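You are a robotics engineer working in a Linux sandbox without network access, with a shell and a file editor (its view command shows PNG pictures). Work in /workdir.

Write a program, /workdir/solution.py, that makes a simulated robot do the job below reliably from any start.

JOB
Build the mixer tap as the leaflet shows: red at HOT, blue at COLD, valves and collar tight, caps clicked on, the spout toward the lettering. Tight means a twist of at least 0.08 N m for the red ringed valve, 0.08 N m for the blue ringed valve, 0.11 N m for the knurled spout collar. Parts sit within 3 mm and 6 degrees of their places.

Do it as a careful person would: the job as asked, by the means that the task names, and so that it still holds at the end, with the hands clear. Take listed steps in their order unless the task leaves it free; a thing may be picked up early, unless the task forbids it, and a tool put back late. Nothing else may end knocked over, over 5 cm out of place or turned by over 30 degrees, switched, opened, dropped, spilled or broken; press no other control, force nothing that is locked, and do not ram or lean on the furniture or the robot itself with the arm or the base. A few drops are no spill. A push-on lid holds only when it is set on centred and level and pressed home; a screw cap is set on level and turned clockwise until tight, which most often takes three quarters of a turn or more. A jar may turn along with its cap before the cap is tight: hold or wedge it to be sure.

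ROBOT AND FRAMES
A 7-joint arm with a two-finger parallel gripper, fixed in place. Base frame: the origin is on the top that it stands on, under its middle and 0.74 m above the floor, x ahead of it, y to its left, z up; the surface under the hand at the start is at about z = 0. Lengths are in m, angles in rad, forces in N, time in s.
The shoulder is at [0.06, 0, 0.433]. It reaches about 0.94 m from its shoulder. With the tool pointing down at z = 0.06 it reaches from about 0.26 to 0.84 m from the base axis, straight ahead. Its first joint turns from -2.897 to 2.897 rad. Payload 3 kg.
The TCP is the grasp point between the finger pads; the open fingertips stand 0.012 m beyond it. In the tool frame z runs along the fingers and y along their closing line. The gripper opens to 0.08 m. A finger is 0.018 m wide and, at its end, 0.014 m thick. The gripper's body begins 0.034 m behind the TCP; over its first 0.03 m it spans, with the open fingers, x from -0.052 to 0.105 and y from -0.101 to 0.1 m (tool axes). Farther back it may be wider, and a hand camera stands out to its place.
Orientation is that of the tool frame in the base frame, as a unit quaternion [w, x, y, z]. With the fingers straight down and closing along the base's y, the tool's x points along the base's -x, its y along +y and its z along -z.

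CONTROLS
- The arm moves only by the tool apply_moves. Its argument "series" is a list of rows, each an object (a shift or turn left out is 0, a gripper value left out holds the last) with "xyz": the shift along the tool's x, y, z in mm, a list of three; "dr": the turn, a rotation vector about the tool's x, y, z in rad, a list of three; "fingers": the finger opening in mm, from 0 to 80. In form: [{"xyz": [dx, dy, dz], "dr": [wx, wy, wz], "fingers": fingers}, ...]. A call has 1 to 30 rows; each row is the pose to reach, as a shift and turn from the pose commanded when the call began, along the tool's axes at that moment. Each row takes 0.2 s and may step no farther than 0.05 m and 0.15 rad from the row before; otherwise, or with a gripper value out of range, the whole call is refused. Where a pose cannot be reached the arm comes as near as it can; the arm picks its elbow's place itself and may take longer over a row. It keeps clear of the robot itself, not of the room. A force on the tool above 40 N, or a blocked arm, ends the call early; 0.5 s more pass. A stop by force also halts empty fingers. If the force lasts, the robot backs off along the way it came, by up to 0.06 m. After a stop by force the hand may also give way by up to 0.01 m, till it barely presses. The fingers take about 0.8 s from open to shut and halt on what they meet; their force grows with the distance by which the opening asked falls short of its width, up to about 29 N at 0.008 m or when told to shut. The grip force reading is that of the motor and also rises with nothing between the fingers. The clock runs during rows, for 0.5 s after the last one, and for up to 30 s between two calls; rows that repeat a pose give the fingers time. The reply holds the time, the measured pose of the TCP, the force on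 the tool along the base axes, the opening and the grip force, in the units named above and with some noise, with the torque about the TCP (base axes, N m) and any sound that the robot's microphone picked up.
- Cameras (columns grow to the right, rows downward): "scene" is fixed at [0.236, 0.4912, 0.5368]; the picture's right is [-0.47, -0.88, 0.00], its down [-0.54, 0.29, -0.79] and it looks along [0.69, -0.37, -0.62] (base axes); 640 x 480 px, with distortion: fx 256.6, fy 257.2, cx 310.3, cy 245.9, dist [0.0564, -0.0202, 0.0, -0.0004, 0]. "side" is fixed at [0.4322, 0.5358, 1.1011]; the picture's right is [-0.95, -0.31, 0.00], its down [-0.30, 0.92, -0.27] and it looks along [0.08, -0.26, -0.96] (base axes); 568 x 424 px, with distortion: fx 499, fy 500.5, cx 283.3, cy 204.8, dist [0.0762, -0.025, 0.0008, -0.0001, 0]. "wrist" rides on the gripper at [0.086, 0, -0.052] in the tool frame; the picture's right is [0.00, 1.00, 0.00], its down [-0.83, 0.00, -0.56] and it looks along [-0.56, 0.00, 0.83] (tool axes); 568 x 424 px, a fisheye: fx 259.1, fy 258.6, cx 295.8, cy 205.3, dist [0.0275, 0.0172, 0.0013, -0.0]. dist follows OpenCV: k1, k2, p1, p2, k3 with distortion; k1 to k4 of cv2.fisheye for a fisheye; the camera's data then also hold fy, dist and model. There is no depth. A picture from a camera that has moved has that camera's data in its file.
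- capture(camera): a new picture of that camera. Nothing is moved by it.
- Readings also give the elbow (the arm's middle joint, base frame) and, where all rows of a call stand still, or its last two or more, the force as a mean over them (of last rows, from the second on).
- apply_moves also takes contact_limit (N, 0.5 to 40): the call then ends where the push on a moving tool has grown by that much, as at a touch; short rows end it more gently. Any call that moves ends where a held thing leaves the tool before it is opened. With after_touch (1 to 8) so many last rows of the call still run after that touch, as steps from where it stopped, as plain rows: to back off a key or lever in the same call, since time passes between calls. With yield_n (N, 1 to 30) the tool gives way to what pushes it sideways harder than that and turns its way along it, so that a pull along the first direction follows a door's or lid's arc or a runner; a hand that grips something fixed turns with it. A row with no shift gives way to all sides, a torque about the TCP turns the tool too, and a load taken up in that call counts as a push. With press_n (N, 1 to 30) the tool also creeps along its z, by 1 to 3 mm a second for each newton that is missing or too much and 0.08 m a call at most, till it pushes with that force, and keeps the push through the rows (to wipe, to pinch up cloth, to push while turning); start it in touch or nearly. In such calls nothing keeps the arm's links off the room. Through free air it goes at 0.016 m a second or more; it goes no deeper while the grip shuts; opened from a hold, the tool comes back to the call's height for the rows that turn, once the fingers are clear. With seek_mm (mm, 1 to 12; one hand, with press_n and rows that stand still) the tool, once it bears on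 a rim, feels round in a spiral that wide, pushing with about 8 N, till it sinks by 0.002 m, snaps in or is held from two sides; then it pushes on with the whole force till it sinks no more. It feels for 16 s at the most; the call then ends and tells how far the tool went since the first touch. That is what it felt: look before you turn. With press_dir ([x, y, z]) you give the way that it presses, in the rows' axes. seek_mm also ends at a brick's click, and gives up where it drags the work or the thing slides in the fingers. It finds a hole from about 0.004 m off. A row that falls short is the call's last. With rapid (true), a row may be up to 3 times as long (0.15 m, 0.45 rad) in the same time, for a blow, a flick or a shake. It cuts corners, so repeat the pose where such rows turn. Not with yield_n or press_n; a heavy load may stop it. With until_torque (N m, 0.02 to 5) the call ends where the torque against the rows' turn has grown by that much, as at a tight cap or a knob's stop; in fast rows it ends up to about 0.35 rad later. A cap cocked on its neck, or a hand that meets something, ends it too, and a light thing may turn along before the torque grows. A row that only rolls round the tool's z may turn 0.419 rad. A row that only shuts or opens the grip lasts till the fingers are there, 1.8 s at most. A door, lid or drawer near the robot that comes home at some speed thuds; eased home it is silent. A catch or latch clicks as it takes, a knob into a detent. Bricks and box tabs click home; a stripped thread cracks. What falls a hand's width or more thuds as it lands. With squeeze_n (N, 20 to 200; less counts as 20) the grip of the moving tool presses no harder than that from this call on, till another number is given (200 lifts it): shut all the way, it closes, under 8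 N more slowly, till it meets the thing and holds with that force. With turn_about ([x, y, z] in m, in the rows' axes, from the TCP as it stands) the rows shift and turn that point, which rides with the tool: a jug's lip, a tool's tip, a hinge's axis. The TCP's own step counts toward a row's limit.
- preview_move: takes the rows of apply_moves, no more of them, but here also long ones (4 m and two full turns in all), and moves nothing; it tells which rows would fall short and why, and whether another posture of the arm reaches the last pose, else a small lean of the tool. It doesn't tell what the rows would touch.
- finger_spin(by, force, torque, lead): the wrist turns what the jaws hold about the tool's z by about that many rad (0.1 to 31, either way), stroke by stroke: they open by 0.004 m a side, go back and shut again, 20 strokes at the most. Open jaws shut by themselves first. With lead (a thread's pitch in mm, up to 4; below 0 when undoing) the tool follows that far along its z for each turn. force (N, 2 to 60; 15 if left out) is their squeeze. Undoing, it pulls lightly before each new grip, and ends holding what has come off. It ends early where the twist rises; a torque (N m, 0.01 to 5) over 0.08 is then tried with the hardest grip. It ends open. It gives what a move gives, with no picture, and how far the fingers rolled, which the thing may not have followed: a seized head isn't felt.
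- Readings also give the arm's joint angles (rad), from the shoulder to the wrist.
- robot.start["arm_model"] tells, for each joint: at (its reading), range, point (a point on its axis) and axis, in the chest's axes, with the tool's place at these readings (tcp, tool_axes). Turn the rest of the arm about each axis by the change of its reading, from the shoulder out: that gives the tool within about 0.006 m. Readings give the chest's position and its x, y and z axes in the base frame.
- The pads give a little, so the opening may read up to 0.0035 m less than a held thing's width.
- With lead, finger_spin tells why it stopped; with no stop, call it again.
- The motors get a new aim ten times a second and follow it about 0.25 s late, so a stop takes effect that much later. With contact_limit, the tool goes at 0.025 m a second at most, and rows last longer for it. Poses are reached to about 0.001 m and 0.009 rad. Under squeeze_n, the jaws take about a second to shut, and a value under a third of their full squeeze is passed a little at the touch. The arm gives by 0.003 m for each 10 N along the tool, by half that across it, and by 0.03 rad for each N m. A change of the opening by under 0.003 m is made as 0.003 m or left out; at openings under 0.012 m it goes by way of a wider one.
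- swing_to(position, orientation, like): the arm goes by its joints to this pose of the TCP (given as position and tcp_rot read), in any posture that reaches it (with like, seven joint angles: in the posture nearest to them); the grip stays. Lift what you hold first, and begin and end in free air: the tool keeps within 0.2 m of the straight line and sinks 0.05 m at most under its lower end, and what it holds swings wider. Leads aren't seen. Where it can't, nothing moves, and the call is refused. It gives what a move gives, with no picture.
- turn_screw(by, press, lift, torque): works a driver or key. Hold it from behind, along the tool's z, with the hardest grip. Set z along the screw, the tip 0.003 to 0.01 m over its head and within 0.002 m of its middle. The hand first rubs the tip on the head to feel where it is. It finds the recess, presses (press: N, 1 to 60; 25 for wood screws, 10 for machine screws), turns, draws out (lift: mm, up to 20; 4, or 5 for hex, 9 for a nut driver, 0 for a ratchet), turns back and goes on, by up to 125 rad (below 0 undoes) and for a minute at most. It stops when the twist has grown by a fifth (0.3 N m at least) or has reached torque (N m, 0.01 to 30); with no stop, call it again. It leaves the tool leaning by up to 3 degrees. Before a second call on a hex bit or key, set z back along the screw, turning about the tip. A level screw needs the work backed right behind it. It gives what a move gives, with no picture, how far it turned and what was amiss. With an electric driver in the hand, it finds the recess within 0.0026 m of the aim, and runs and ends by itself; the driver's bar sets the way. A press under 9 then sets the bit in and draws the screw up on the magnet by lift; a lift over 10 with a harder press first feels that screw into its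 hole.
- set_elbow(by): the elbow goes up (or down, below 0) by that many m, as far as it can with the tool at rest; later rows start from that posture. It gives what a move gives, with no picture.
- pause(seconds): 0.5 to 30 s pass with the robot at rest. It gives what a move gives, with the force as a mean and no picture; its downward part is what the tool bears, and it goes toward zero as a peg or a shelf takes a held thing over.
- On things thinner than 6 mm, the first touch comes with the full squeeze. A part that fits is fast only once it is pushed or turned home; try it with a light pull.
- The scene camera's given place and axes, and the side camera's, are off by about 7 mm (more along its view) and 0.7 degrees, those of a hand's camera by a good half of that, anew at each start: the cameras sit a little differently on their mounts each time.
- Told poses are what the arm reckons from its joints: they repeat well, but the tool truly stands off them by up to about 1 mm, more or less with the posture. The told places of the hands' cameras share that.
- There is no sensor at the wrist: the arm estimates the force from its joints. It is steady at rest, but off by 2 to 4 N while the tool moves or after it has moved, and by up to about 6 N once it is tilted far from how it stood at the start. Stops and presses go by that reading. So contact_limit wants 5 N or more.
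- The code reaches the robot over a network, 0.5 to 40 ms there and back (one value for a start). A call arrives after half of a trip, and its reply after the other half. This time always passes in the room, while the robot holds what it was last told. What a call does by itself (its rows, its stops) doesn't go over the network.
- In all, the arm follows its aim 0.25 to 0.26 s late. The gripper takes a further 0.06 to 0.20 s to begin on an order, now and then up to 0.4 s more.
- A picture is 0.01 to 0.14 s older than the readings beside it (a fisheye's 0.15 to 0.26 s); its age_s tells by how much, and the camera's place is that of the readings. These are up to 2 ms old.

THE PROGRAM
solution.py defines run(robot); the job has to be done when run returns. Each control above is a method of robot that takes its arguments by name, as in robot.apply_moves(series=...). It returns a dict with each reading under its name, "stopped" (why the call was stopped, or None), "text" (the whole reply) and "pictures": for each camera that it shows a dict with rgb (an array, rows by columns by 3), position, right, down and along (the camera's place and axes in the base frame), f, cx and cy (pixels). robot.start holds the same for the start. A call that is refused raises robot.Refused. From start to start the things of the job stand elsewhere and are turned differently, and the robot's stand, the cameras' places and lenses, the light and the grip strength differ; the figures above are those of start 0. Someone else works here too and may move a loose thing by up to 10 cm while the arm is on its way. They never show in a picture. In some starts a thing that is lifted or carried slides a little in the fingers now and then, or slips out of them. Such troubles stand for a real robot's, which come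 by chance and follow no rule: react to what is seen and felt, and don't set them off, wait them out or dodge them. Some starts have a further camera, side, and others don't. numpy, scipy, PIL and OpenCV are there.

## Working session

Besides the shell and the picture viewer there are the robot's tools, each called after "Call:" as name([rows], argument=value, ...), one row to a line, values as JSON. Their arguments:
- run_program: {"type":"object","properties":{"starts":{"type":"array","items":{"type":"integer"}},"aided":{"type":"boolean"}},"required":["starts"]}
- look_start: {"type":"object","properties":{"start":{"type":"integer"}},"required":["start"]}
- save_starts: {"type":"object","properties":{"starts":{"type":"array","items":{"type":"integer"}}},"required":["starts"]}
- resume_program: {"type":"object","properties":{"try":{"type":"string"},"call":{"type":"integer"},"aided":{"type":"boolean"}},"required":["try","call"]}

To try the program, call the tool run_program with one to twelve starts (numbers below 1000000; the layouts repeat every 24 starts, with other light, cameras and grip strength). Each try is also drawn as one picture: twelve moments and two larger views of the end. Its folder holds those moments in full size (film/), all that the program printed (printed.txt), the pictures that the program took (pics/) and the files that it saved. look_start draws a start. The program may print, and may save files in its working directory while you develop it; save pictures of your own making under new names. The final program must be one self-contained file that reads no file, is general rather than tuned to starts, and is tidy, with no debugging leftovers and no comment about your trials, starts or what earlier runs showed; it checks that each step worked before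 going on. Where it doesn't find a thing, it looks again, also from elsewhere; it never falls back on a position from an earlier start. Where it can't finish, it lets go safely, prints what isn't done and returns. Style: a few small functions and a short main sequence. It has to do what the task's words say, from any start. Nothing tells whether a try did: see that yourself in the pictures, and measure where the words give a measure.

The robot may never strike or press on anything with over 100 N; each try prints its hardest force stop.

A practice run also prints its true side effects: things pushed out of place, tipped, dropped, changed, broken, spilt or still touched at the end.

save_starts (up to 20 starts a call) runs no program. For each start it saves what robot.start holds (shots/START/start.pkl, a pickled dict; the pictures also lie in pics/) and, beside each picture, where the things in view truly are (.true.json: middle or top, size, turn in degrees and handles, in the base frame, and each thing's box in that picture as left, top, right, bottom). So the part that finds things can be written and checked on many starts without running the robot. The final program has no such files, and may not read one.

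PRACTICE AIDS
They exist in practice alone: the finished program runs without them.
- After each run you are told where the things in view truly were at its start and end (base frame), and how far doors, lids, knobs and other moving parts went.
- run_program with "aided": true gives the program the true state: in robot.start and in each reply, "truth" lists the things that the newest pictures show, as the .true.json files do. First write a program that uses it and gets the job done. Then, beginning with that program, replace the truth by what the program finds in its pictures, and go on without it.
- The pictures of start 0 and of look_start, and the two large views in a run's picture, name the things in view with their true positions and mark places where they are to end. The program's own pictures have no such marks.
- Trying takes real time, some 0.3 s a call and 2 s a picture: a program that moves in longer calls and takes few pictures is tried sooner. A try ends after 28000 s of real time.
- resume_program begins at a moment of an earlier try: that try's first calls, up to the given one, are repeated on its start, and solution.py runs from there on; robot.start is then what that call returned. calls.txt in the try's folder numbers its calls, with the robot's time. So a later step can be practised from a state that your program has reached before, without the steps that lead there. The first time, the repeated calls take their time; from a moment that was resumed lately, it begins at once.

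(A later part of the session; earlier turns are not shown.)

```bash
cd /workdir; cat src/f_job.py
```

```text
# ---------------------------------------------------------------- the job

@dataclass(eq=False)
class Step:
    """A part and where it goes; the heights are those of its foot."""
    kind: Kind
    x: float
    clear: float                  # it passes over all that is there
    entry: float                  # it meets its seat
    rest: float                   # it has slid on as far as it goes by itself
    home: float                   # it is screwed or pressed home
    torque: float = 0.0           # N m, well over the least that counts as tight
    y: float = 0.0
    turn: float = 0.0

    def __str__(self):
        return self.kind.name + {HOT: " at HOT", COLD: " at COLD"}.get(self.x, "")


STAGES = [[Step(RED_VALVE, HOT, 74, 74, 60, 54, 0.16), Step(BLUE_VALVE, COLD, 74, 74, 60, 54, 0.16)],
          [Step(SHROUD, x, 123, 102, 74, 74) for x in (HOT, COLD)],
          [Step(HANDLE, x, 123, 123, 98, 98) for x in (HOT, COLD)],
          [Step(RED_CAP, HOT, 123, 123, 118, 116), Step(BLUE_CAP, COLD, 123, 123, 118, 116)],
          [Step(BUSH, 0, 79, 79, 51, 50)],
          [Step(COLLAR, 0, 90, 90, 74, 68, 0.22)],
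          [Step(SPOUT, 0, 95, 95, 65, 65, turn=-np.pi / 2)]]
SPOUT_TO_RACK = Step(SPOUT, SPOUT_HOLE[0], RACK_TOP, RACK_TOP, SPOUT_HOLE[2], SPOUT_HOLE[2], y=SPOUT_HOLE[1])
PITCH = 2.0                       # of the threads
BACK_OFF = lift(-34)              # takes the fingers off the spout


class Mover:
    """Finds the loose parts, grips them and moves them about."""

    def __init__(self, robot):
        self.arm, self.world = Arm(robot), World()
        self.eyes = Eyes(self.arm, self.world)

    def find(self, step):
        """A loose part for a step, just seen from close by."""
        def liking(thing):
            return thing.score > SURE, step.x * (inv(world.tap) @ thing.pose)[0, 3]

        world = self.world
        for least in self.eyes.searches(step.kind):
            for _ in range(4):
                thing = max(world.loose(step.kind), key=liking, default=None)
                if thing is None:
                    break
                self.eyes.inspect(thing)
                if thing in world.loose(step.kind):
                    if thing.score > least + 0.1 * bool(thing.rank):    # a stain may pass for a tumbled part
                        return thing
                    world.things.remove(thing)
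            world.forget(step.kind)
        raise Trouble(f"the {step.kind.name} is nowhere to be seen")

    def holding(self, thing, *without):
        """The best reach for a part that is only to be moved, or to be turned toward its handiest rest."""
        solid = self.world.solid(thing, *without)
        if thing.upright or not thing.rank:
            return best_reach(self.arm, solid, thing, thing.kind.grasps if thing.upright else thing.kind.holds)
        return best_reach(self.arm, solid, thing, thing.kind.holds,
                          then=lambda grasp: landing(thing.kind, grasp)[0] / 2.5 - 8 * (thing.rank - 1))

    def approach(self, thing, reach):
        """Go to a reach's hover and look; the shift by which the thing lies off its planned place."""
        planned, allowed = replace(thing), 14 if thing.kind is SPOUT else 4
        self.arm.travel(self.world.solid(), reach.hover, reach.opening)
        if not self.eyes.refit(thing) or shifted(thing.kind, planned.pose, thing.pose) > allowed:
            raise Trouble(f"the {thing.kind.name} is not where it was")
        return pose(thing.middle - planned.middle) if thing.kind.symmetry > 1 else thing.pose @ inv(planned.pose)

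    def close_on(self, tool, width):
        """Bring the fingers to a tool pose and shut them; whether they then hold something of a width."""
        arm = self.arm
        if not arm.line(tool, touch=9) or arm.is_at(tool, 2.5):
            arm.settle(tool, within=0.7)
        if arm.pressing or not arm.is_at(tool, 2.5):
            return False
        arm.fingers(0)
        return -6 < arm.width - width < 2.5

    def grip(self, thing, reach):
        """Shut the fingers on a thing; the hover that they came from."""
        arm, shift = self.arm, self.approach(thing, reach)
        arm.settle(shift @ reach.hover, within=0.7)
        held = self.close_on(shift @ reach.tool, reach.grasp.width)
        print("DBG grip", thing.kind.name, round(arm.width, 1), reach.grasp.width, "cost", round(reach.cost, 1), "tilt", round(np.degrees(np.arccos(min(1, -arm.tool[2, 2])))), np.round(arm.joints, 1))
        if not held:
            arm.fingers(reach.opening)
            arm.line(shift @ reach.hover)
            raise Trouble(f"the fingers did not get round the {thing.kind.name}")
        arm.grasp = inv(thing.pose) @ arm.tool
        if abs(arm.grasp[2, 1]) < 0.5:      # shutting across the part, the fingers centre it between them
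            centre = [*reach.grasp.tool[:2, 3] * (thing.kind is SPOUT), arm.grasp[2, 3], 1]
            arm.grasp = arm.grasp @ pose((0, inv(arm.grasp)[1] @ centre, 0))
        arm.held, arm.held_width = thing, arm.width
        self.world.things.remove(thing)
        return shift @ reach.hover

    def take(self, thing, reach):
        """Grip a thing and lift it."""
        hover = self.grip(thing, reach)
        self.arm.rise(5)
        self.arm.line(lift(5) @ hover)
        if thing.kind is not SPOUT:
            self.eyes.in_hand(self.eyes.look())

    def let_go(self, opening, away):
        """Open the fingers and move the hand away; the thing that it held."""
        arm, thing = self.arm, self.arm.held
        thing.pose, arm.held = arm.load, None
        self.world.things.append(thing)
        arm.fingers(opening)
        arm.line(away)
        return thing

    def set_aside(self, then=lambda thing: 0.0):
        """Lay the held thing on a free spot; what it will cost to grip it there is told by then(thing)."""
        arm, kind = self.arm, self.arm.held.kind
        reach, laid = best_spot(arm, self.world, then)
        arm.travel(self.world.solid(), reach.hover)
        self.eyes.in_hand(self.eyes.look())
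        hand = apply(arm.tool, np.vstack([finger_points(arm.width), PALM_POINTS])) - 2 * UP
        arm.lower(np.vstack([apply(arm.load, kind.points), hand])[:, 2].min())
        print("DBG laid", kind.name, np.round(laid.middle), round(np.degrees(np.arccos(np.clip(arm.load[2, 2], -1, 1)))), round(apply(arm.load, kind.points)[:, 2].min(), 1))
        self.let_go(reach.opening, reach.hover).pose = laid.pose

    def slide(self, thing, reach, move):
        """Drag a thing along the table under the shut fingertips."""
        arm, shift = self.arm, self.approach(thing, reach)
        tool = shift @ reach.tool
        arm.settle(lift(6) @ tool, within=0.7)
        touched = arm.line(lift(-9) @ tool, stride=2, touch=5) and arm.tool[2, 3] < tool[2, 3] + 4
        if touched:
            arm.rise(-2.5)
            arm.line(shift @ move @ inv(shift) @ arm.tool, stride=1.5, touch=16)
            thing.pose = move @ thing.pose
        print("DBG slid", np.round(arm.tool[:3, 3] - tool[:3, 3], 1), np.round((move @ tool - tool)[:3, 3], 1))
        arm.rise(40)
        if not touched:
            arm.balk(tool, f"the fingertips did not come down on the {thing.kind.name}")


class Fetcher(Mover):
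    """Gets each part into the hand in such a way that it can be fitted."""

    def seat(self, step, height):
        return self.world.tap @ pose((step.x, step.y, height), step.turn * UP)

    def placing(self, step, grasp, *without):
        """The best reach that sets a part on its seat with a grasp. The spout may go in askew, to be swivelled."""
        def hemmed_in(reach):
            return step.kind is SPOUT and self.arm.costs(solid, reach.tool[None] @ BACK_OFF, reach.opening)[0] == np.inf

        solid = self.world.solid(*without)
        for turn in sorted(np.arange(-3, 3.1, 0.5), key=abs) if step.kind is SPOUT else (0,):
            part = Thing(step.kind, self.seat(step, step.rest) @ spin(turn))
            reach = best_reach(self.arm, solid, part, [grasp], step.clear + 22 - step.rest, straight=True)
            if reach.grasp and not hemmed_in(reach):
                return replace(reach, cost=reach.cost + 6 * abs(turn))
        return Reach()

    def picking(self, step, thing, *without):
        """The best reach for a part with a grasp that it can be fitted with."""
        solid = self.world.solid(thing, *without)
        return best_reach(self.arm, solid, thing, thing.kind.grasps, straight=thing.kind is SPOUT,
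                          then=lambda grasp: self.placing(step, Grasp(grasp.tool, grasp.width), thing, *without).cost)

    def effort(self, step, thing, *without):
        """What the first grip on a part will cost."""
        direct = thing.upright or thing.kind is SPOUT
        return (self.picking(step, thing, *without) if direct else self.holding(thing, *without)).cost

    def move_neighbour(self, step, thing, cost):
        """Set a neighbour aside, if that halves the cost of gripping a thing or is the last hope; whether it did."""
        others = [other for other in self.world.things if not (other is thing or other.fitted or other.kind is SPOUT)]
        for other in sorted(others, key=lambda other: norm(other.middle - thing.middle))[:2]:
            last_hope = cost > 20 and norm(other.middle - thing.middle) < 120
            if last_hope or self.effort(step, thing, other) < cost / 2 + 0.5:
                self.eyes.update(self.eyes.look_at(other.middle, 150, subject=other))
                hold = self.holding(other)
                if other in self.world.things and hold.cost < cost / 2 + 1:
                    self.take(other, hold)
                    self.set_aside()
                    return True
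        return False

    def make_room(self, step, thing, cost):
        """Move a neighbour away or slide the thing out, if that beats the cost of gripping it now; whether it did."""
        if self.move_neighbour(step, thing, cost):
            return True
        if thing.kind in VALVES and abs(thing.pose[2, 2]) > 0.1:
            return False
        slide_cost, reach, move = best_slide(self.arm, self.world.solid(thing), thing,
                                             then=lambda slid: self.effort(step, slid, thing))
        print("DBG slide plan", round(slide_cost, 1))
        if slide_cost + 1 < cost:
            self.slide(thing, reach, move)
        return slide_cost + 1 < cost

    def fetch(self, step, patience):
        """Get the step's part into the hand, ready to be fitted, by moves that cost no more than the patience."""
        for _ in range(6):
            thing = self.find(step)
            pick, hold = self.picking(step, thing), Reach() if thing.upright else self.holding(thing)
            print("DBG plan", round(pick.cost, 1), round(hold.cost, 1))
            if pick.cost < min(hold.cost + 6, 9):
                return self.take(thing, pick)
            if hold.cost > 6 and self.make_room(step, thing, min(pick.cost, hold.cost, patience)):
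                continue
            if pick.cost < min(hold.cost + 6, patience):
                return self.take(thing, pick)
            if hold.cost > patience:
                break
            self.take(thing, hold)
            self.set_aside(lambda laid: (self.holding(laid) if laid.rank else self.picking(step, laid)).cost)
        raise Trouble(f"there is no room to grip the {step.kind.name}")


class Fitter(Fetcher):
    """Fits the parts to the tap."""

    def __init__(self, robot):
        super().__init__(robot)
        self.seated = {}          # the part that each step has put on

    def line_up(self, step):
        """Bring the held part over its seat: the reach, and the seat as seen there (None if the part has shifted)."""
        arm, eyes = self.arm, self.eyes
        reach = self.placing(step, Grasp(arm.grasp, arm.width + 1.5))
        if not reach.grasp:
            raise Trouble(f"the {step.kind.name} cannot be fitted the way it is held")
        if step.kind is SPOUT:
            eyes.spout_in_hand(reach.hover)
        arm.travel(self.world.solid(), reach.hover @ inv(reach.grasp.tool) @ arm.grasp)
        picture = eyes.look()
        if step.kind is not SPOUT:
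            eyes.in_hand(picture)
        if shifted(step.kind, inv(reach.grasp.tool), inv(arm.grasp)) > (15 if step.kind is SPOUT else 4):
            return reach, None
        return reach, eyes.aim(picture) @ reach.tool @ inv(reach.grasp.tool)

    def lower_onto(self, step, seat, attempt):
        """Lower the held part onto a seat, feeling round for it in later attempts; whether it went all the way."""
        arm, is_spout = self.arm, step.kind is SPOUT
        if is_spout:
            seat = pose(2.6 * max(attempt - 1, 0) ** 0.5 * spin(2.4 * attempt)[:3, 0]) @ seat
        for height in sorted({step.clear, step.entry}, reverse=True):
            arm.settle(lift(height + 4 - step.rest) @ seat @ arm.grasp, inv(arm.grasp)[:3, 3])
        arm.lower(arm.load[2, 3] - seat[2, 3] + (4 if is_spout else 1.5), stride=3)
        print("DBG foot", np.round(inv(seat)[:3] @ arm.load[:, 3], 1), "tilt", round(np.degrees(np.arccos(min(1, -arm.tool[2, 2])))), np.round(arm.joints, 1))
        if not is_spout:
            if attempt and arm.load[2, 3] > seat[2, 3] + 2.5:
                arm.push(9, seek_mm=3)
                print("DBG seek", np.round(inv(seat)[:3] @ arm.load[:, 3], 1))
            self.eyes.in_hand(self.eyes.look())
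        return -4.5 < arm.load[2, 3] - seat[2, 3] < (14 if is_spout else 2.5)

    def insert(self, step):
        """Set the held part on its seat; the reach that it went in by."""
        for attempt in range(12 if step.kind is SPOUT else 5):
            self.arm.heard = ""
            reach, seat = self.line_up(step)
            if seat is not None:
                if self.lower_onto(step, seat, attempt):
                    return reach
                self.arm.rise(step.clear + 22 - self.arm.load[2, 3])
        raise Trouble(f"the {step.kind.name} does not go on")

    def click(self, step):
        """Press the held cap on, unless it was heard to snap as it was set on."""
        for force in (14, 22, 30):
            if "snap" not in self.arm.heard:
                self.arm.push(force)
        print("DBG heard", self.arm.heard, round(self.arm.load[2, 3], 1))
        if "snap" not in self.arm.heard:
            raise Trouble(f"the {step.kind.name} does not click on")

    def put_on(self, step):
        """Set the held part on its seat and let go of it."""
        reach = self.insert(step)
        if step.kind in CAPS:
            self.click(step)
        thing = self.let_go(reach.opening, lift(20 * (step.kind in VALVES)) @ reach.hover)
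        thing.pose, thing.fitted = reach.tool @ inv(reach.grasp.tool), True
        return thing

    def screw(self, step, tool, width):
        """Turn what stands between the open fingers at a tool pose down its thread; whether it got tight."""
        arm, sunk = self.arm, 0.0
        for _ in range(6):
            arm.settle(lift(-sunk) @ tool)
            if not arm.is_at(lift(-sunk) @ tool, 3):
                break
            reply = arm.do("finger_spin", by=11, force=15, torque=step.torque, lead=PITCH)
            print("DBG spin", reply.get("fingers rolled"), reply.get("strokes"), reply["stopped"], np.round(arm.tool[2, 3] - tool[2, 3] + step.rest, 1), np.round(arm.joints, 1))
            if arm.width < width + 3:
                arm.fingers(width + 14)
            if stopped_by(reply, "torque asked"):
                return True
            sunk = min(sunk + PITCH * reply.get("fingers rolled", 0) / (2 * np.pi), step.rest - step.home)
            arm.ease_wrist()
            arm.line(lift(-sunk) @ tool)
            arm.raise_elbow()
        return False

    def tighten(self, step, thing):
        """Screw a part that stands on its thread down tight, from where the hand has most room for its strokes."""
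        arm, solid = self.arm, self.world.solid(thing)
        height, width = (29, 42) if step.kind is COLLAR else (36.5, 24)
        tools = lift(height) @ self.seat(step, step.rest) @ spins(24) @ leaning(0)
        costs = sum(np.minimum(arm.costs(solid, lift(step.home - step.rest) @ tools @ spin(roll), width + 14), 30)
                    for roll in (-1.4, -0.7, 0, 0.7, 1.4))
        tool = tools[np.argmin(costs + 4 * abs(arm.postures(tools)[0][:, 6] - arm.mid_roll))]
        arm.travel(self.world.solid(), lift(40) @ tool, opening=width + 14)
        tool = self.eyes.aim(self.eyes.look()) @ tool
        arm.line(tool, touch=9)
        tight = self.screw(step, tool, width)
        arm.rise(46)
        if not tight:
            raise Trouble(f"the {step.kind.name} does not get tight")

    def stand_spout(self, step):
        """Set the held spout in its hole and draw the hand back."""
        reach = self.insert(step)
        self.let_go(reach.opening, self.arm.tool @ BACK_OFF).pose = reach.tool @ inv(reach.grasp.tool) @ SPOUT_SAG

    def rake(self, thing):
        """Draw a thing nearer with the foot of the spout, and put that back in the rack; whether there was a way."""
        arm, world, spout = self.arm, self.world, self.eyes.find_spout()
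        solid = world.solid(thing, spout)
        reach = best_reach(arm, world.solid(spout), spout, SPOUT.grasps, straight=True,
                           then=lambda grasp: best_rake(arm, solid, thing, grasp.tool)[0])
        if not reach.grasp:
            return False
        self.take(spout, reach)
        cost, tool, move = best_rake(arm, solid, thing, reach.grasp.tool)
        arm.travel(world.solid(), lift(50) @ tool)
        self.eyes.in_hand(self.eyes.look())
        tool = pose((tool @ (inv(reach.grasp.tool) - inv(arm.grasp)))[:3, 3]) @ tool
        print("DBG rake", round(reach.cost, 1), round(cost, 1), np.round((tool @ inv(arm.grasp))[:3, 2:].T, 2).tolist(), np.round(arm.joints, 2))
        arm.settle(tool, inv(arm.grasp)[:3, 3], within=0.7)
        arm.line(move @ arm.tool, stride=4, touch=9)
        thing.pose = pose(0.75 * move[:3, 3]) @ thing.pose
        arm.rise(50)
        self.stand_spout(SPOUT_TO_RACK)
        return True

    def make_room(self, step, thing, cost):
        """If nothing else gets the fingers round a thing, rake it out."""
        return super().make_room(step, thing, cost) or cost > 20 and thing.kind is not SPOUT and self.rake(thing)

    def swivel(self, spout, seat, angle):
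        """Turn the seated spout by an angle."""
        arm, solid = self.arm, self.world.solid(spout)
        arc = seat @ spin(np.linspace(0, angle, 12)) @ inv(seat)
        reach = best_reach(arm, solid, spout, SPOUT.holds, straight=True,
                           then=lambda grasp: arm.costs(solid, arc @ spout.pose @ grasp.tool, 36).max())
        if not reach.grasp:
            raise Trouble("there is no room to swivel the spout")
        self.grip(spout, reach)
        arm.follow(arc @ arm.tool)
        self.let_go(reach.opening, lift(40) @ arm.tool)

    def fit_spout(self, step):
        """Set the spout in the tap, and swivel it till it is seen to point at the lettering."""
        seat = self.seat(step, step.home)
        for _ in range(14):
            spout = self.eyes.find_spout()
            place = inv(seat) @ spout.pose
            print("DBG swivel", round(-np.degrees(azimuth(place[:, 0])), 1), np.round(place[:3, 3], 1), np.round(np.degrees(turn_of(place)), 1))
            if not spout.upright or norm(place[:2, 3]) > 12 or place[2, 3] > 3:
                reach = self.picking(step, spout)
                if reach.grasp:
                    self.take(spout, reach)
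                    self.stand_spout(step)
                elif spout.upright or not self.make_room(step, spout, np.inf):
                    raise Trouble("the spout lies where it cannot be gripped")
            elif abs(azimuth(place[:, 0])) > 0.03:
                self.swivel(spout, seat, np.clip(-azimuth(place[:, 0]), -0.8, 0.8))
            else:
                return
        raise Trouble("the spout does not point at the lettering")

    def fit(self, step, patience):
        """Do a step, or what is left of it, and see that the part is home."""
        print("DBG ==", step, self.arm.wait()["clock"])
        if step.kind is SPOUT:
            return self.fit_spout(step)
        if step not in self.seated:
            self.fetch(step, patience)
            self.seated[step] = self.put_on(step)
        thing = self.seated[step]
        if step.torque:
            self.tighten(step, thing)
        thing.pose = lift(step.home - thing.pose[2, 3]) @ thing.pose
        proud = self.eyes.height_of(thing)
        if proud > 2.2:
            thing.pose, thing.fitted = lift(min(proud, 15)) @ thing.pose, False
            del self.seated[step]
            raise Trouble(f"the {step} is not home")

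    def recover(self):
        """Get the hand empty and clear."""
        arm = self.arm
        if arm.held:
            arm.rise(55)
            if arm.held.kind is SPOUT:
                self.stand_spout(SPOUT_TO_RACK)
            else:
                self.set_aside()
        arm.fingers(arm.width + 14)
        arm.rise(30)

    def give_up(self):
        """Leave the hand empty and clear; what can't be set aside is set down where it is."""
        with contextlib.suppress(*SETBACKS):
            self.recover()
        with contextlib.suppress(*SETBACKS):
            if self.arm.held:
                self.arm.lower(self.arm.tool[2, 3], stride=5)
                self.let_go(self.arm.width + 14, lift(60) @ self.arm.tool)

    def build(self, todo):
        """Do the steps of one stage, the one whose part is easiest to get at first, and strike each off when done."""
        def awkwardness(step):
            return min((self.holding(thing).cost for thing in self.world.loose(step.kind)), default=np.inf)

        todo.sort(key=awkwardness)
        failures = 0
        while todo:
            try:
                if failures:
                    self.recover()
                self.fit(todo[0], patience=12 if failures < 2 else 40)
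                self.arm.balked.clear()
                todo.pop(0)
                failures = 0
            except SETBACKS as trouble:
                print("DBG fault", __import__("traceback").format_exc()) if not isinstance(trouble, Trouble) else 0
                failures += 1
                if failures == 8:
                    raise
                print("Trying again:", trouble)
                self.world.upset.add(todo[0].kind)
                if failures % 3 == 0 and todo[0].kind is not SPOUT:
                    self.world.forget(todo[0].kind)
                todo.reverse()


def run(robot):
    fitter, stages = Fitter(robot), [list(stage) for stage in STAGES]
    try:
        fitter.eyes.find_all()
        for stage in stages:
            fitter.build(stage)
        print("The tap is built.")
    except Exception as trouble:
        print("DBG fault", __import__("traceback").format_exc()) if not isinstance(trouble, Trouble) else 0
        print(f"Stopped: {trouble}. Not done:", ", ".join(str(step) for stage in stages for step in stage))
        fitter.give_up()
```

```bash
cd /workdir; cat src/e_eyes.py; cat src/d_plan.py
```

```text
class Eyes:
    """Keeps what is known of the room up to date, through the hand's camera."""

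    AROUND = [(-270, 120), (-270, -130), (0, -190), (270, -130), (270, 120), (0, 190)]

    def __init__(self, arm, world):
        self.arm, self.world = arm, world
        self.mount, self.green = np.eye(4), table_hue(arm.robot.start["pictures"]["wrist"]["rgb"])
        self.attempts = itertools.cycle(range(3))       # so that no search is like the one before it

    def look(self):
        """A picture from where the hand is, once it is at rest."""
        self.arm.wait()
        data = self.arm.robot.capture(camera="wrist")["pictures"]["wrist"]
        if self.green is None:
            self.green = table_hue(data["rgb"])
        return Picture(data, self.mount, 0 if self.green is None else self.green, self.arm.width)

    def look_at(self, point, range_, **wishes):
        """A list with a picture of a point, or an empty one if the camera can't be brought there."""
        try:
            self.arm.travel(self.world.solid(), best_view(self.arm, self.world, point, range_, **wishes), opening=80)
        except Trouble:
            return []
        return [self.look()]

    def look_over(self, places, height, range_, attempt=0):
        """Pictures of some places in the tap's frame, from another side with each attempt."""
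        points = apply(self.world.tap, np.array([(x, y, height) for x, y in places]))
        return sum((self.look_at(point, range_, heading=2.0 * attempt or None) for point in points), [])

    def tour(self, attempt=0):
        """Pictures of the table all round the tap, farther out with each attempt."""
        spread = 1 + 0.2 * attempt
        return self.look_over([(x * spread, min(y * spread, 190)) for x, y in self.AROUND], 0, 270, attempt)

    def fill_gaps(self, pictures):
        """Some pictures, and further ones of the patches of table that they don't show well."""
        solid = self.world.furniture()
        spots = unseen(pictures, open_spots(self.world, self.arm.shoulder), solid)
        for _ in range(10):
            if not len(spots):
                break
            apart = norm(spots[:, None] - spots, axis=2)
            index = (apart < 120).sum(1).argmax()
            views = self.look_at(spots[index], 270)
            spots, pictures = unseen(views, spots[apart[index] > (30 if views else 120)], solid), pictures + views
        return pictures

    def find_tap(self):
        """Find the tap roughly, turning the camera every way till it shows."""
        arm, world = self.arm, self.world
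        above = pose(arm.tool[:3, 3] * [0.9, 0.9, 0] + 380 * UP)
        for heading in np.pi * np.array([1, 0.5, 0, 1.5, 1.25, 0.75, 0.25, 1.75]):
            world.tap = spot_tap(self.look())
            if world.tap is not None:
                return
            arm.travel(world.solid(), above @ spin(heading) @ leaning(-20), opening=80)
        raise Trouble("the tap is nowhere to be seen")

    def measure_tap(self):
        """Measure the tap's pose and the camera's true seat on the hand; the pictures taken for that."""
        world, pictures = self.world, []
        inward = azimuth(world.tap[:, 3]) + np.pi
        for attempt in range(3):
            world.things = [Thing(SPOUT, world.tap @ pose(SPOUT_HOLE))]
            for x, heading in ((0, -1.6), (-50, -0.2), (50, 1.5), (0, 3.0)):
                point = apply(world.tap, np.array([[x, 20, 40]]))[0]
                pictures += self.look_at(point, 190, heading=inward + heading + 0.5 * attempt)
            with contextlib.suppress(Trouble):
                world.tap, self.mount = calibrate(pictures, world.tap)
                world.things[0].pose = world.tap @ pose(SPOUT_HOLE)
                for picture in pictures:
                    picture.pose = picture.told @ self.mount
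                return pictures
        raise Trouble("the tap does not show clearly")

    def find_all(self):
        """Find the tap, the leaflet and the loose parts."""
        self.find_tap()
        pictures = self.measure_tap()
        for attempt in range(2):
            pictures += self.tour(attempt)
            self.world.leaflet = spot_leaflet(pictures, self.world.tap)
            if self.world.leaflet is not None:
                break
        self.update(pictures)
        if any(self.world.missing(kind) > 0 for kinds in PAINTED.values() for kind in kinds):
            self.update(self.fill_gaps(pictures))

    def correct(self, thing, pictures):
        """Correct a loose thing by those of some pictures that show its place well, or forget it if it is gone."""
        solid, tops = self.world.solid(thing), thing.points[thing.points[:, 2] > thing.middle[2]]
        views = [picture for picture in pictures if picture.shows(tops, solid).mean() > 0.6
                 and norm(picture.eye - thing.middle) < min(1.4 * picture.eye[2], 400)]
        if views:
            close = min(norm(picture.eye - thing.middle) for picture in views) < 230
            seen = recognise(views, thing, self.world.upset, solid) if close else polish(views, thing, solid)
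            print("DBG now", thing.kind.name, thing.rank, "is", seen.kind.name, seen.rank, round(seen.score, 2)) if (seen.kind, seen.rank) != (thing.kind, thing.rank) else 0
            thing.kind, thing.pose, thing.score = seen.kind, seen.pose, seen.score
            if seen.score < LIKELY:
                print("DBG gone", thing.kind.name, np.round(thing.middle), round(seen.score, 2))
                self.world.things.remove(thing)

    def update(self, pictures):
        """Correct the loose things that some pictures show, and add new ones."""
        world = self.world
        for thing in [thing for thing in world.things if not thing.fitted and thing.kind is not SPOUT]:
            self.correct(thing, pictures)
        for thing in sort_out(pictures, world):
            if thing.score > SURE or world.missing(thing.kind) > 0:
                print("DBG new", thing.kind.name, np.round(thing.middle), round(thing.score, 2))
                world.things.append(thing)

    def searches(self, kind):
        """Look ever harder for a kind of part: below the hand, all over the table, among its likes and on the tap.

        Yields, at first and after each search, the score that a find has to reach from close by.
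        """
        world = self.world
        yield SURE
        world.upset.add(kind)
        for least in SURE, LIKELY:
            print("DBG search glance", kind.name)
            self.update(self.look_at(self.arm.tool[:3, 3] * [1, 1, 0], 270))
            yield least
            attempt = next(self.attempts)
            print("DBG search tour", attempt)
            self.update(self.fill_gaps(self.tour(attempt)))
            yield least
            for thing in sum(map(world.loose, sorted(alike(kind), key=world.missing)), []):
                print("DBG search like", thing.kind.name)
                self.inspect(thing)
                yield least
        print("DBG search tops")
        world.things += search_tops(self.look_over(grid((-100, 100), (-45, 90)), 40, 200, attempt), world, kind)
        yield SURE

    def inspect(self, thing):
        """Look at a loose thing from close by, and from a second side if that leaves a doubt."""
        wishes = {"subject": thing, "slant": 0.0 if thing.kind in VALVES else 0.35}
        first = self.look_at(thing.middle, 150, **wishes)
        self.update(first)
        if thing in self.world.things and (thing.score < SURE + 0.1 or thing.kind in self.world.upset):
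            self.update(first + self.look_at(thing.middle, 150, avoid=[view.eye for view in first], **wishes))
        print("DBG found", thing.kind.name, round(thing.score, 2), np.round(thing.middle), thing.rank)

    def refit(self, thing):
        """Correct a thing's pose from where the hand stands; whether it is there, for all that can be seen."""
        picture, solid = self.look(), self.world.solid(thing)
        seen = polish([picture], thing, solid)
        print("DBG refit", thing.kind.name, round(seen.score, 2), np.round(seen.middle - thing.middle, 1))
        if seen.score > LIKELY:
            thing.pose, thing.score = seen.pose, seen.score
        elif picture.shows(thing.points, solid).mean() > 0.5:
            self.update([picture])
            return False
        return True

    def spout_guesses(self):
        """Where the spout may be: where it was, or else where it seems to have fallen."""
        yield from self.world.loose(SPOUT)
        for attempt in range(3):
            yield from spot_spout(self.look_over([(190, 50), (-20, 50)], 170, 250, attempt), self.world)
            yield from spot_spout(self.tour(attempt), self.world)

    def find_spout(self):
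        """The spout, just seen from above and from aside."""
        world = self.world
        for spout in self.spout_guesses():
            world.forget(SPOUT)
            solid, middle = world.solid(), apply(spout.pose, np.array([[50, 0, 120]]))[0]
            world.things.append(spout)
            above = self.look_at(middle, 220, subject=spout)
            avoid = [middle + 180 * UP + side * spout.pose[:3, 0] for side in (-124, 0, 124)]
            for _ in range(2):
                aside = self.look_at(middle, 220, subject=spout, slant=0.6, avoid=avoid)
                seen = polish(above + aside, spout, solid)
                print("DBG spout", round(seen.score, 2), [round(match([p], SPOUT, seen.pose, solid)[0], 2) for p in above + aside], np.round(seen.middle), np.round(seen.middle - spout.middle, 1))
                if min(seen.score, match(aside, SPOUT, seen.pose, solid)[0] + 0.03) > SURE:
                    spout.pose = seen.pose
                    return spout
                avoid += [view.eye for view in aside]
            world.forget(SPOUT)
        raise Trouble("the spout is nowhere to be seen")

    def spout_in_hand(self, hover):
        """Correct the spout's grasp somewhere near a hover where the bare table is behind its flange."""
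        arm, solid = self.arm, self.world.solid()
        shifts = level_shifts(200, 40)
        tools = pose(shifts) @ hover
        spouts = tools @ inv(arm.grasp)
        eyes, flanges = (tools @ CAMERA)[:, :3, 3], (spouts @ lift(30))[:, :3, 3]
        grounds = flanges + (flanges - eyes) * flanges[:, 2:] / (eyes - flanges)[:, 2:]
        costs = arm.costs(solid, tools, arm.width) + tightness(gap(solid, apply(spouts, SPOUT.points)), 20)
        costs += norm(shifts, axis=1) / 100 + (45 - distance(solid, np.linspace(flanges, grounds, 8), 45).min(0)) / 3
        for _ in range(3):
            index = costs.argmin()
            arm.travel(solid, tools[index])
            if self.in_hand(self.look()):
                break
            costs += 10 * (norm(shifts - shifts[index], axis=1) < 60)

    def in_hand(self, picture):
        """Correct the grasp for how the held part sits in the fingers; whether the picture told that."""
        arm, kind = self.arm, self.arm.held.kind
        if kind is SPOUT and abs(arm.grasp[1, 1]) > 0.7:
            score, grasp = spot_flange(picture, arm.tool, arm.grasp)
        else:
            score, grasp = spot_held(picture, kind, arm.tool, arm.grasp, self.world.solid())
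        print("DBG hand", round(score, 2), np.round((inv(grasp) - inv(arm.grasp))[:3, 3], 1), np.round(np.degrees(turn_of(inv(grasp) @ arm.grasp)), 1))
        clear = score > (LIKELY if shifted(kind, inv(grasp), inv(arm.grasp)) < 3 else SURE)
        if clear:
            arm.grasp = grasp
        return clear

    def aim(self, picture):
        """The shift by which a picture has the tap off its pose; it makes up for the arm's errors in that posture."""
        def lines(view, tap):
            solid = moved(tap @ inv(world.tap), world.solid()) + held
            marks = np.vstack([FIXTURE_LINES] + [apply(place, kind.lines(apply(inv(tap @ place), view.eye[None])[0]))
                                                 for kind, place in parts])
            return marks[view.shows(apply(tap, marks[:, 0]), solid)]

        world, arm = self.world, self.arm
        held = moved(arm.load, arm.held.kind.solid) if arm.held else []
        parts = [(thing.kind, inv(world.tap) @ thing.pose) for thing in world.things if thing.fitted]
        pivot = pose(arm.tool[:3, 3] * [1, 1, 0] + 70 * UP)
        tap = refine([picture], lines, world.tap, pivot, [1.5, 1.5, 1, 0.002, 0.002, 0.003], (4, 2, 1.5))
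        print("DBG aim", np.round((tap @ inv(world.tap) @ pivot - pivot)[:3, 3], 1))
        return pose((tap @ inv(world.tap) @ pivot - pivot)[:3, 3])

    def height_of(self, thing):
        """How far a part stands above the pose that it should have on the tap (infinite if it isn't there)."""
        pictures, solid, heights, scores = [self.look()], self.world.solid(thing), np.arange(-3, 16, 0.5), []
        for picture in pictures:
            scores.append(match([picture], thing.kind, self.aim(picture) @ thing.pose, solid, np.outer(heights, UP),
                                painted=thing.kind in VALVES + CAPS))
            score = np.mean(scores, axis=0)
            height = heights[score.argmax()] if score.max() > LIKELY else np.inf
            print("DBG height", heights[score.argmax()], round(score.max(), 2))
            if height > 1.7 and len(pictures) < 3:
                pictures += self.look_at(thing.middle, 120, subject=thing, slant=0.6,
                                         avoid=[seen.eye for seen in pictures])
        return height


# ---------------------------------------------------------------- choosing grasps and views

@dataclass
class Reach:
    """A way for the hand to get at a part or at its place."""
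    cost: float = np.inf
    grasp: Grasp = None
    tool: np.ndarray = None
    hover: np.ndarray = None
    opening: float = 0.0


def free_grasps(solid, parts, grasps):
    """Of some grasps on a part at each of some poses, those that leave the shut hand free: tool poses and grasps."""
    tools = np.array([parts @ grasp.tool for grasp in grasps]).reshape(-1, 4, 4)
    owners = np.repeat(grasps, len(parts))
    kept = np.flatnonzero(apply(tools, PALM_POINTS[::3])[..., 2].min(1) > 2)
    shut = apply(tools[kept], finger_points(np.array([grasp.width for grasp in owners[kept]])))
    kept = kept[(shut[..., 2].min(1) > 1.5) & (distance(solid, shut, 1).min(1) > -0.5)]
    return tools[kept], owners[kept]


def best_opening(solid, tools, width):
    """How far to open the fingers round a width, to pass through some tool poses: the cost and the opening."""
    openings = np.minimum(width + np.array([16, 9, 5]), 80)
    gaps = distance(solid, apply(tools[:, None], finger_points(openings)), 6).min((0, 2))
    return cheapest(zip(tightness(gaps, 6) + [0, 0.7, 1.5], openings))


def best_reach(arm, solid, thing, grasps, rise=55.0, straight=False, turns=None, then=lambda grasp: 0.0):
    """The best way to get at a thing among all else that is solid, with one of some grasps.

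    The hand comes from straight above or, unless straight is set, along its fingers.
    What a grasp will cost later on is told by then(grasp).
    """
    tools, grasps = free_grasps(solid, thing.pose @ spins(turns or thing.kind.symmetry), grasps)
    best, then = Reach(), functools.lru_cache(None)(then)
    if not len(tools):
        return best
    joints, costs = arm.postures(tools)
    costs += 0.12 * abs(joints - arm.joints).max(1) + [grasp.cost for grasp in grasps]
    floors = costs + tightness(arm.body_gap(solid + thing.solid, tools, joints), 12)
    for index in itertools.takewhile(lambda index: floors[index] < best.cost, np.argsort(floors)):
        tool, grasp = tools[index], grasps[index]
        for way in [UP] if straight or tool[2, 2] < -0.99 else [UP, -tool[:3, 2]]:
            path = pose(np.outer([0, 0.1, 0.25, 0.45, 0.7, 1], rise * way))
            tight, opening = best_opening(solid, path @ tool, grasp.width)
            if floors[index] + tight >= best.cost:
                continue
            body = arm.body_gap(solid + thing.solid, path @ tool, np.tile(joints[index], (len(path), 1))).min()
            load = distance(solid, apply(path, thing.points), 1).min(1)
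            cost = costs[index] + tight + tightness(body, 12)
            comes_free = straight or load.min() > min(load[0], 0) - 2.5
            if comes_free and cost < best.cost and cost + then(grasp) < best.cost:
                best = Reach(cost + then(grasp), grasp, tool, path[-1] @ tool, opening)
    return best


def landing(kind, grasp):
    """How best to set a held part on the table: the cost, the rest that it falls into and its pose when let go."""
    facing = spin(-azimuth(-grasp.tool[:3, 2]))
    hand = apply(facing @ grasp.tool, np.vstack([finger_points(grasp.width), PALM_POINTS]))
    options = []
    for (rank, tilt), error in itertools.product(enumerate(kind.tilts), (0, -4, 4, -8, 8, -12, 12)):
        place = kind.resting(tilt + error)
        drop = max(3 - apply(place, hand)[:, 2].min(), 0)
        if drop < 4:
            cost = 20 * rank + abs(error) / 4 + drop
            options.append((cost, kind.resting(tilt) @ facing, lift(drop) @ place @ facing))
    return cheapest(options, default=(np.inf, None, None))


def best_spot(arm, world, then):
    """Where best to lay the held part down: the reach, and the part as it will lie.

    What it will cost to grip it there is told by then(thing).
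    """
    kind, solid, grasp = arm.held.kind, world.solid(), Grasp(arm.grasp, arm.width + 1.5)
    _, rest, release = landing(kind, grasp)
    spots = apply(world.tap, grid(np.arange(-280, 281, 40), np.arange(-200, 81, 40), [0]))
    room = distance(solid, spots + 10 * UP, 110)
    order = np.argsort(abs(norm((spots - arm.shoulder)[:, :2], axis=1) - 480) / 5 - room)
    options = []
    for spot, turn in itertools.product([] if rest is None else spots[order[:4]], spins(8)):
        reach = best_reach(arm, solid, Thing(kind, pose(spot) @ turn @ release), [grasp], 45, straight=True, turns=1)
        if reach.grasp:
            laid = Thing(kind, pose(spot) @ turn @ rest)
            options.append((reach.cost + min(then(laid), 50), reach, laid))
            if len(options) >= 6 and cheapest(options)[0] < 6:
                break
    if not options:
        raise Trouble(f"there is no room to put the {kind.name} down")
    return cheapest(options)[1:]


def fingertip_reaches(arm, solid, top):
    """The easiest tool poses that set the shut fingertips on a point, their own costs, and those with the room's."""
    rolls, pitches = np.radians((0, -10, 10, -20, 20, -30, 30)), np.radians(np.arange(-63, 43, 7))
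    choices = grid(rolls, pitches, (0, -5, 5), (0, -9, 9))
    roll, pitch, x, y = choices[(choices[:, 0] == 0) | (choices[:, 2:] == 0).all(1)].T
    lowest = np.column_stack([9 * np.sign(pitch), 14 * np.sign(roll) + y, 12 + 0 * x])
    tips = pose(np.outer(x, (1, 0, 0)), np.column_stack([roll, pitch, 0 * roll])) @ leaning(0) @ pose(-lowest)
    extra = 4 * (roll ** 2 + pitch ** 2) + 0.4 * (roll != 0) + 0.4 * (pitch != 0) + abs(x) / 5 + abs(y) / 15
    tools, extra = (pose(top) @ spins(24)[:, None] @ tips).reshape(-1, 4, 4), np.tile(extra, 24)
    costs = extra + arm.costs(solid, tools, 0)
    tools, extra, costs = (values[np.argsort(costs)[:200]] for values in (tools, extra, costs))
    costs = np.maximum(costs, extra + arm.costs(solid, lift(40) @ tools, 0))
    order = np.argsort(costs)[:min(np.isfinite(costs).sum(), 50)]
    return tools[order], extra[order], costs[order]


def free_slides(arm, solid, thing, top):
    """The slides that a thing is free to make, the likeliest first: its way, the room that it gains, and the risk."""
    twists = (0, -0.2, 0.2, -0.4, 0.4) if thing.lies else (0,)
    moves = grid(np.arange(16) * np.pi / 8, (0, 12, 25, 45, 70, 100), twists)
    heading, length, twist = moves[(moves[:, 1] > 0) | (moves[:, 0] == 0)].T
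    shifts = spin(heading)[:, :3, 0] * length[:, None]
    shares = np.linspace(0, 1, 10)[:, None, None]
    paths = pose(top + shares * shifts, shares * np.outer(twist, UP)) @ pose(-top)
    gaps = distance(solid, apply(paths, thing.points), 3).min(-1)
    around = apply(paths[-1], np.vstack([thing.points[::9], top + np.outer([40, 70, 100], UP).repeat(8, axis=0)]))
    gains = np.sqrt(np.maximum(distance(solid, around, 110), 0)).mean(1)
    gains -= np.maximum(norm((top + shifts - arm.shoulder)[:, :2], axis=1) - 680, 0) / 40
    gains -= gains[0] + length / 400 + abs(twist) / 10
    risks = norm(np.cross(shifts, thing.pose[:3, 2]), axis=1) / 25 * (thing.kind in VALVES)     # a hexagon may tip up
    free = np.flatnonzero((gaps.min(0) > min(gaps[0, 0], 1) - 1) & (length + abs(twist) > 0))
    return [(paths[:, k], gains[k], risks[k]) for k in sorted(free, key=lambda k: risks[k] / 3 - gains[k])]


def best_slide(arm, solid, thing, then):
    """The best way to slide a thing nearer or out of a corner under the fingertips: its cost, reach and move.

    What it will cost to grip the thing afterward is told by then(thing).
    """
    top = apply(thing.pose, (27 if thing.kind in VALVES else thing.kind.height / 2) * UP[None])[0]
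    top[2] = thing.points[norm((thing.points - top)[:, :2], axis=1) < 25, 2].max() - 0.8 * (thing.kind in VALVES)
    tools, extra, at_start = fingertip_reaches(arm, solid, top)
    options = []
    for path, gain, risk in free_slides(arm, solid, thing, top)[:80] if len(tools) else []:
        costs = np.max([at_start] + [extra + arm.costs(solid, step @ tools, 0) for step in path[3::3]], axis=0)
        if np.isfinite(costs.min()):
            after = min(then(Thing(thing.kind, path[-1] @ thing.pose)), 20 if gain > 0.1 else np.inf)
            reach = Reach(tool=tools[costs.argmin()], hover=lift(40) @ tools[costs.argmin()])
            options.append((costs.min() + after + risk + 0.1 * len(options), reach, path[-1]))
            if cheapest(options)[0] < 4 + len(options) / 2:
                break
    return cheapest(options, default=(np.inf, None, None))


def best_rake(arm, solid, thing, grasp):
    """The best way to draw a thing nearer with the foot of the held spout: the cost, the first tool pose and the move."""
    tilts = np.tile(np.arange(-0.6, 0.61, 0.15), 16)
    slants = spins(16).repeat(9, axis=0) @ pose(turn=np.outer(tilts, (1, 0, 0)))
    options = []
    for turn in (0, -0.4, 0.4, -0.8, 0.8):
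        way = spin(azimuth(arm.shoulder - thing.middle) + turn)[:3, 0]
        behind = ((thing.middle - thing.points) @ way).max() + thing.middle[2] + 16
        spouts, path = pose(thing.middle * [1, 1, 0] - behind * way + 9 * UP) @ slants, pose(np.outer([0, 40, 80], way))
        costs = 8 * tilts ** 2 + 2 * abs(turn) + tightness(distance(solid, apply(path[1:], thing.points)).min(), 10)
        costs += np.max([arm.costs(solid, step @ spouts @ grasp, 22) for step in (lift(50), *path)], axis=0)
        costs += tightness(distance(solid, apply(path[:, None] @ spouts, SPOUT.points[::3])).min((0, 2)), 10)
        options.append((costs.min(), spouts[costs.argmin()] @ grasp, path[-1]))
        if costs.min() < 5:
            break
    return cheapest(options)


def viewpoints(arm, point, range_, avoid=(), heading=None, slant=0.0):
    """Tool poses whose camera sees a point, their postures, and how far each is from what is wished.

    The wishes: a range, eyes to keep away from, a heading for the hand, and a slant off straight above.
    """
    yaw, lean, aside, far = grid(np.arange(16) * np.pi / 8, (-0.5, -0.25, 0, 0.25), (0.1, 0.35, 0.6), (1, 1.4, 1.9)).T
    offsets = np.column_stack([np.sin(aside), 0 * aside, np.cos(aside)]) * (range_ * far)[:, None]
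    tools = pose(point) @ spin(yaw) @ pose(offsets, np.outer(lean, (0, 1, 0))) @ leaning(0) @ pose(-CAMERA[:3, 3])
    joints, costs = arm.postures(tools)
    costs += 0.3 * abs(joints - arm.joints).max(1) + 3 * lean ** 2 + np.where(aside + lean > 0.7, np.inf, 0)
    costs += (2 + 20 * slant) * (aside - slant) ** 2 + 4 * (far - 1)
    if heading is not None:
        costs += 4 * (1 - np.cos(yaw - heading))
    for eye in avoid:
        costs += 8 * np.maximum(1 - norm((tools @ CAMERA)[:, :3, 3] - eye, axis=1) / (0.7 * range_), 0)
    return tools, joints, costs


def best_view(arm, world, point, range_, subject=None, **wishes):
    """The best tool pose from which to see a point, or a thing that is there."""
    tools, joints, costs = viewpoints(arm, point, range_, **wishes)
    solid, others, best = world.solid(), world.solid(subject), (np.inf, None)
    marks = point[None] if subject is None else subject.points[::5]
    for index in itertools.takewhile(lambda index: costs[index] < best[0], np.argsort(costs)):
        tool = tools[index]
        if min(arm.body_gap(solid, tool[None], joints[[index]])[0], gap(solid, apply(tool, finger_points(80)))) > 15:
            covered = hidden(others, marks + 2 * UP, (tool @ CAMERA)[:3, 3]).mean()
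            best = cheapest([best, (costs[index] + 12 * covered, tool)])
    if best[1] is None:
        raise Trouble("there is no place to look from")
    return best[1]
```

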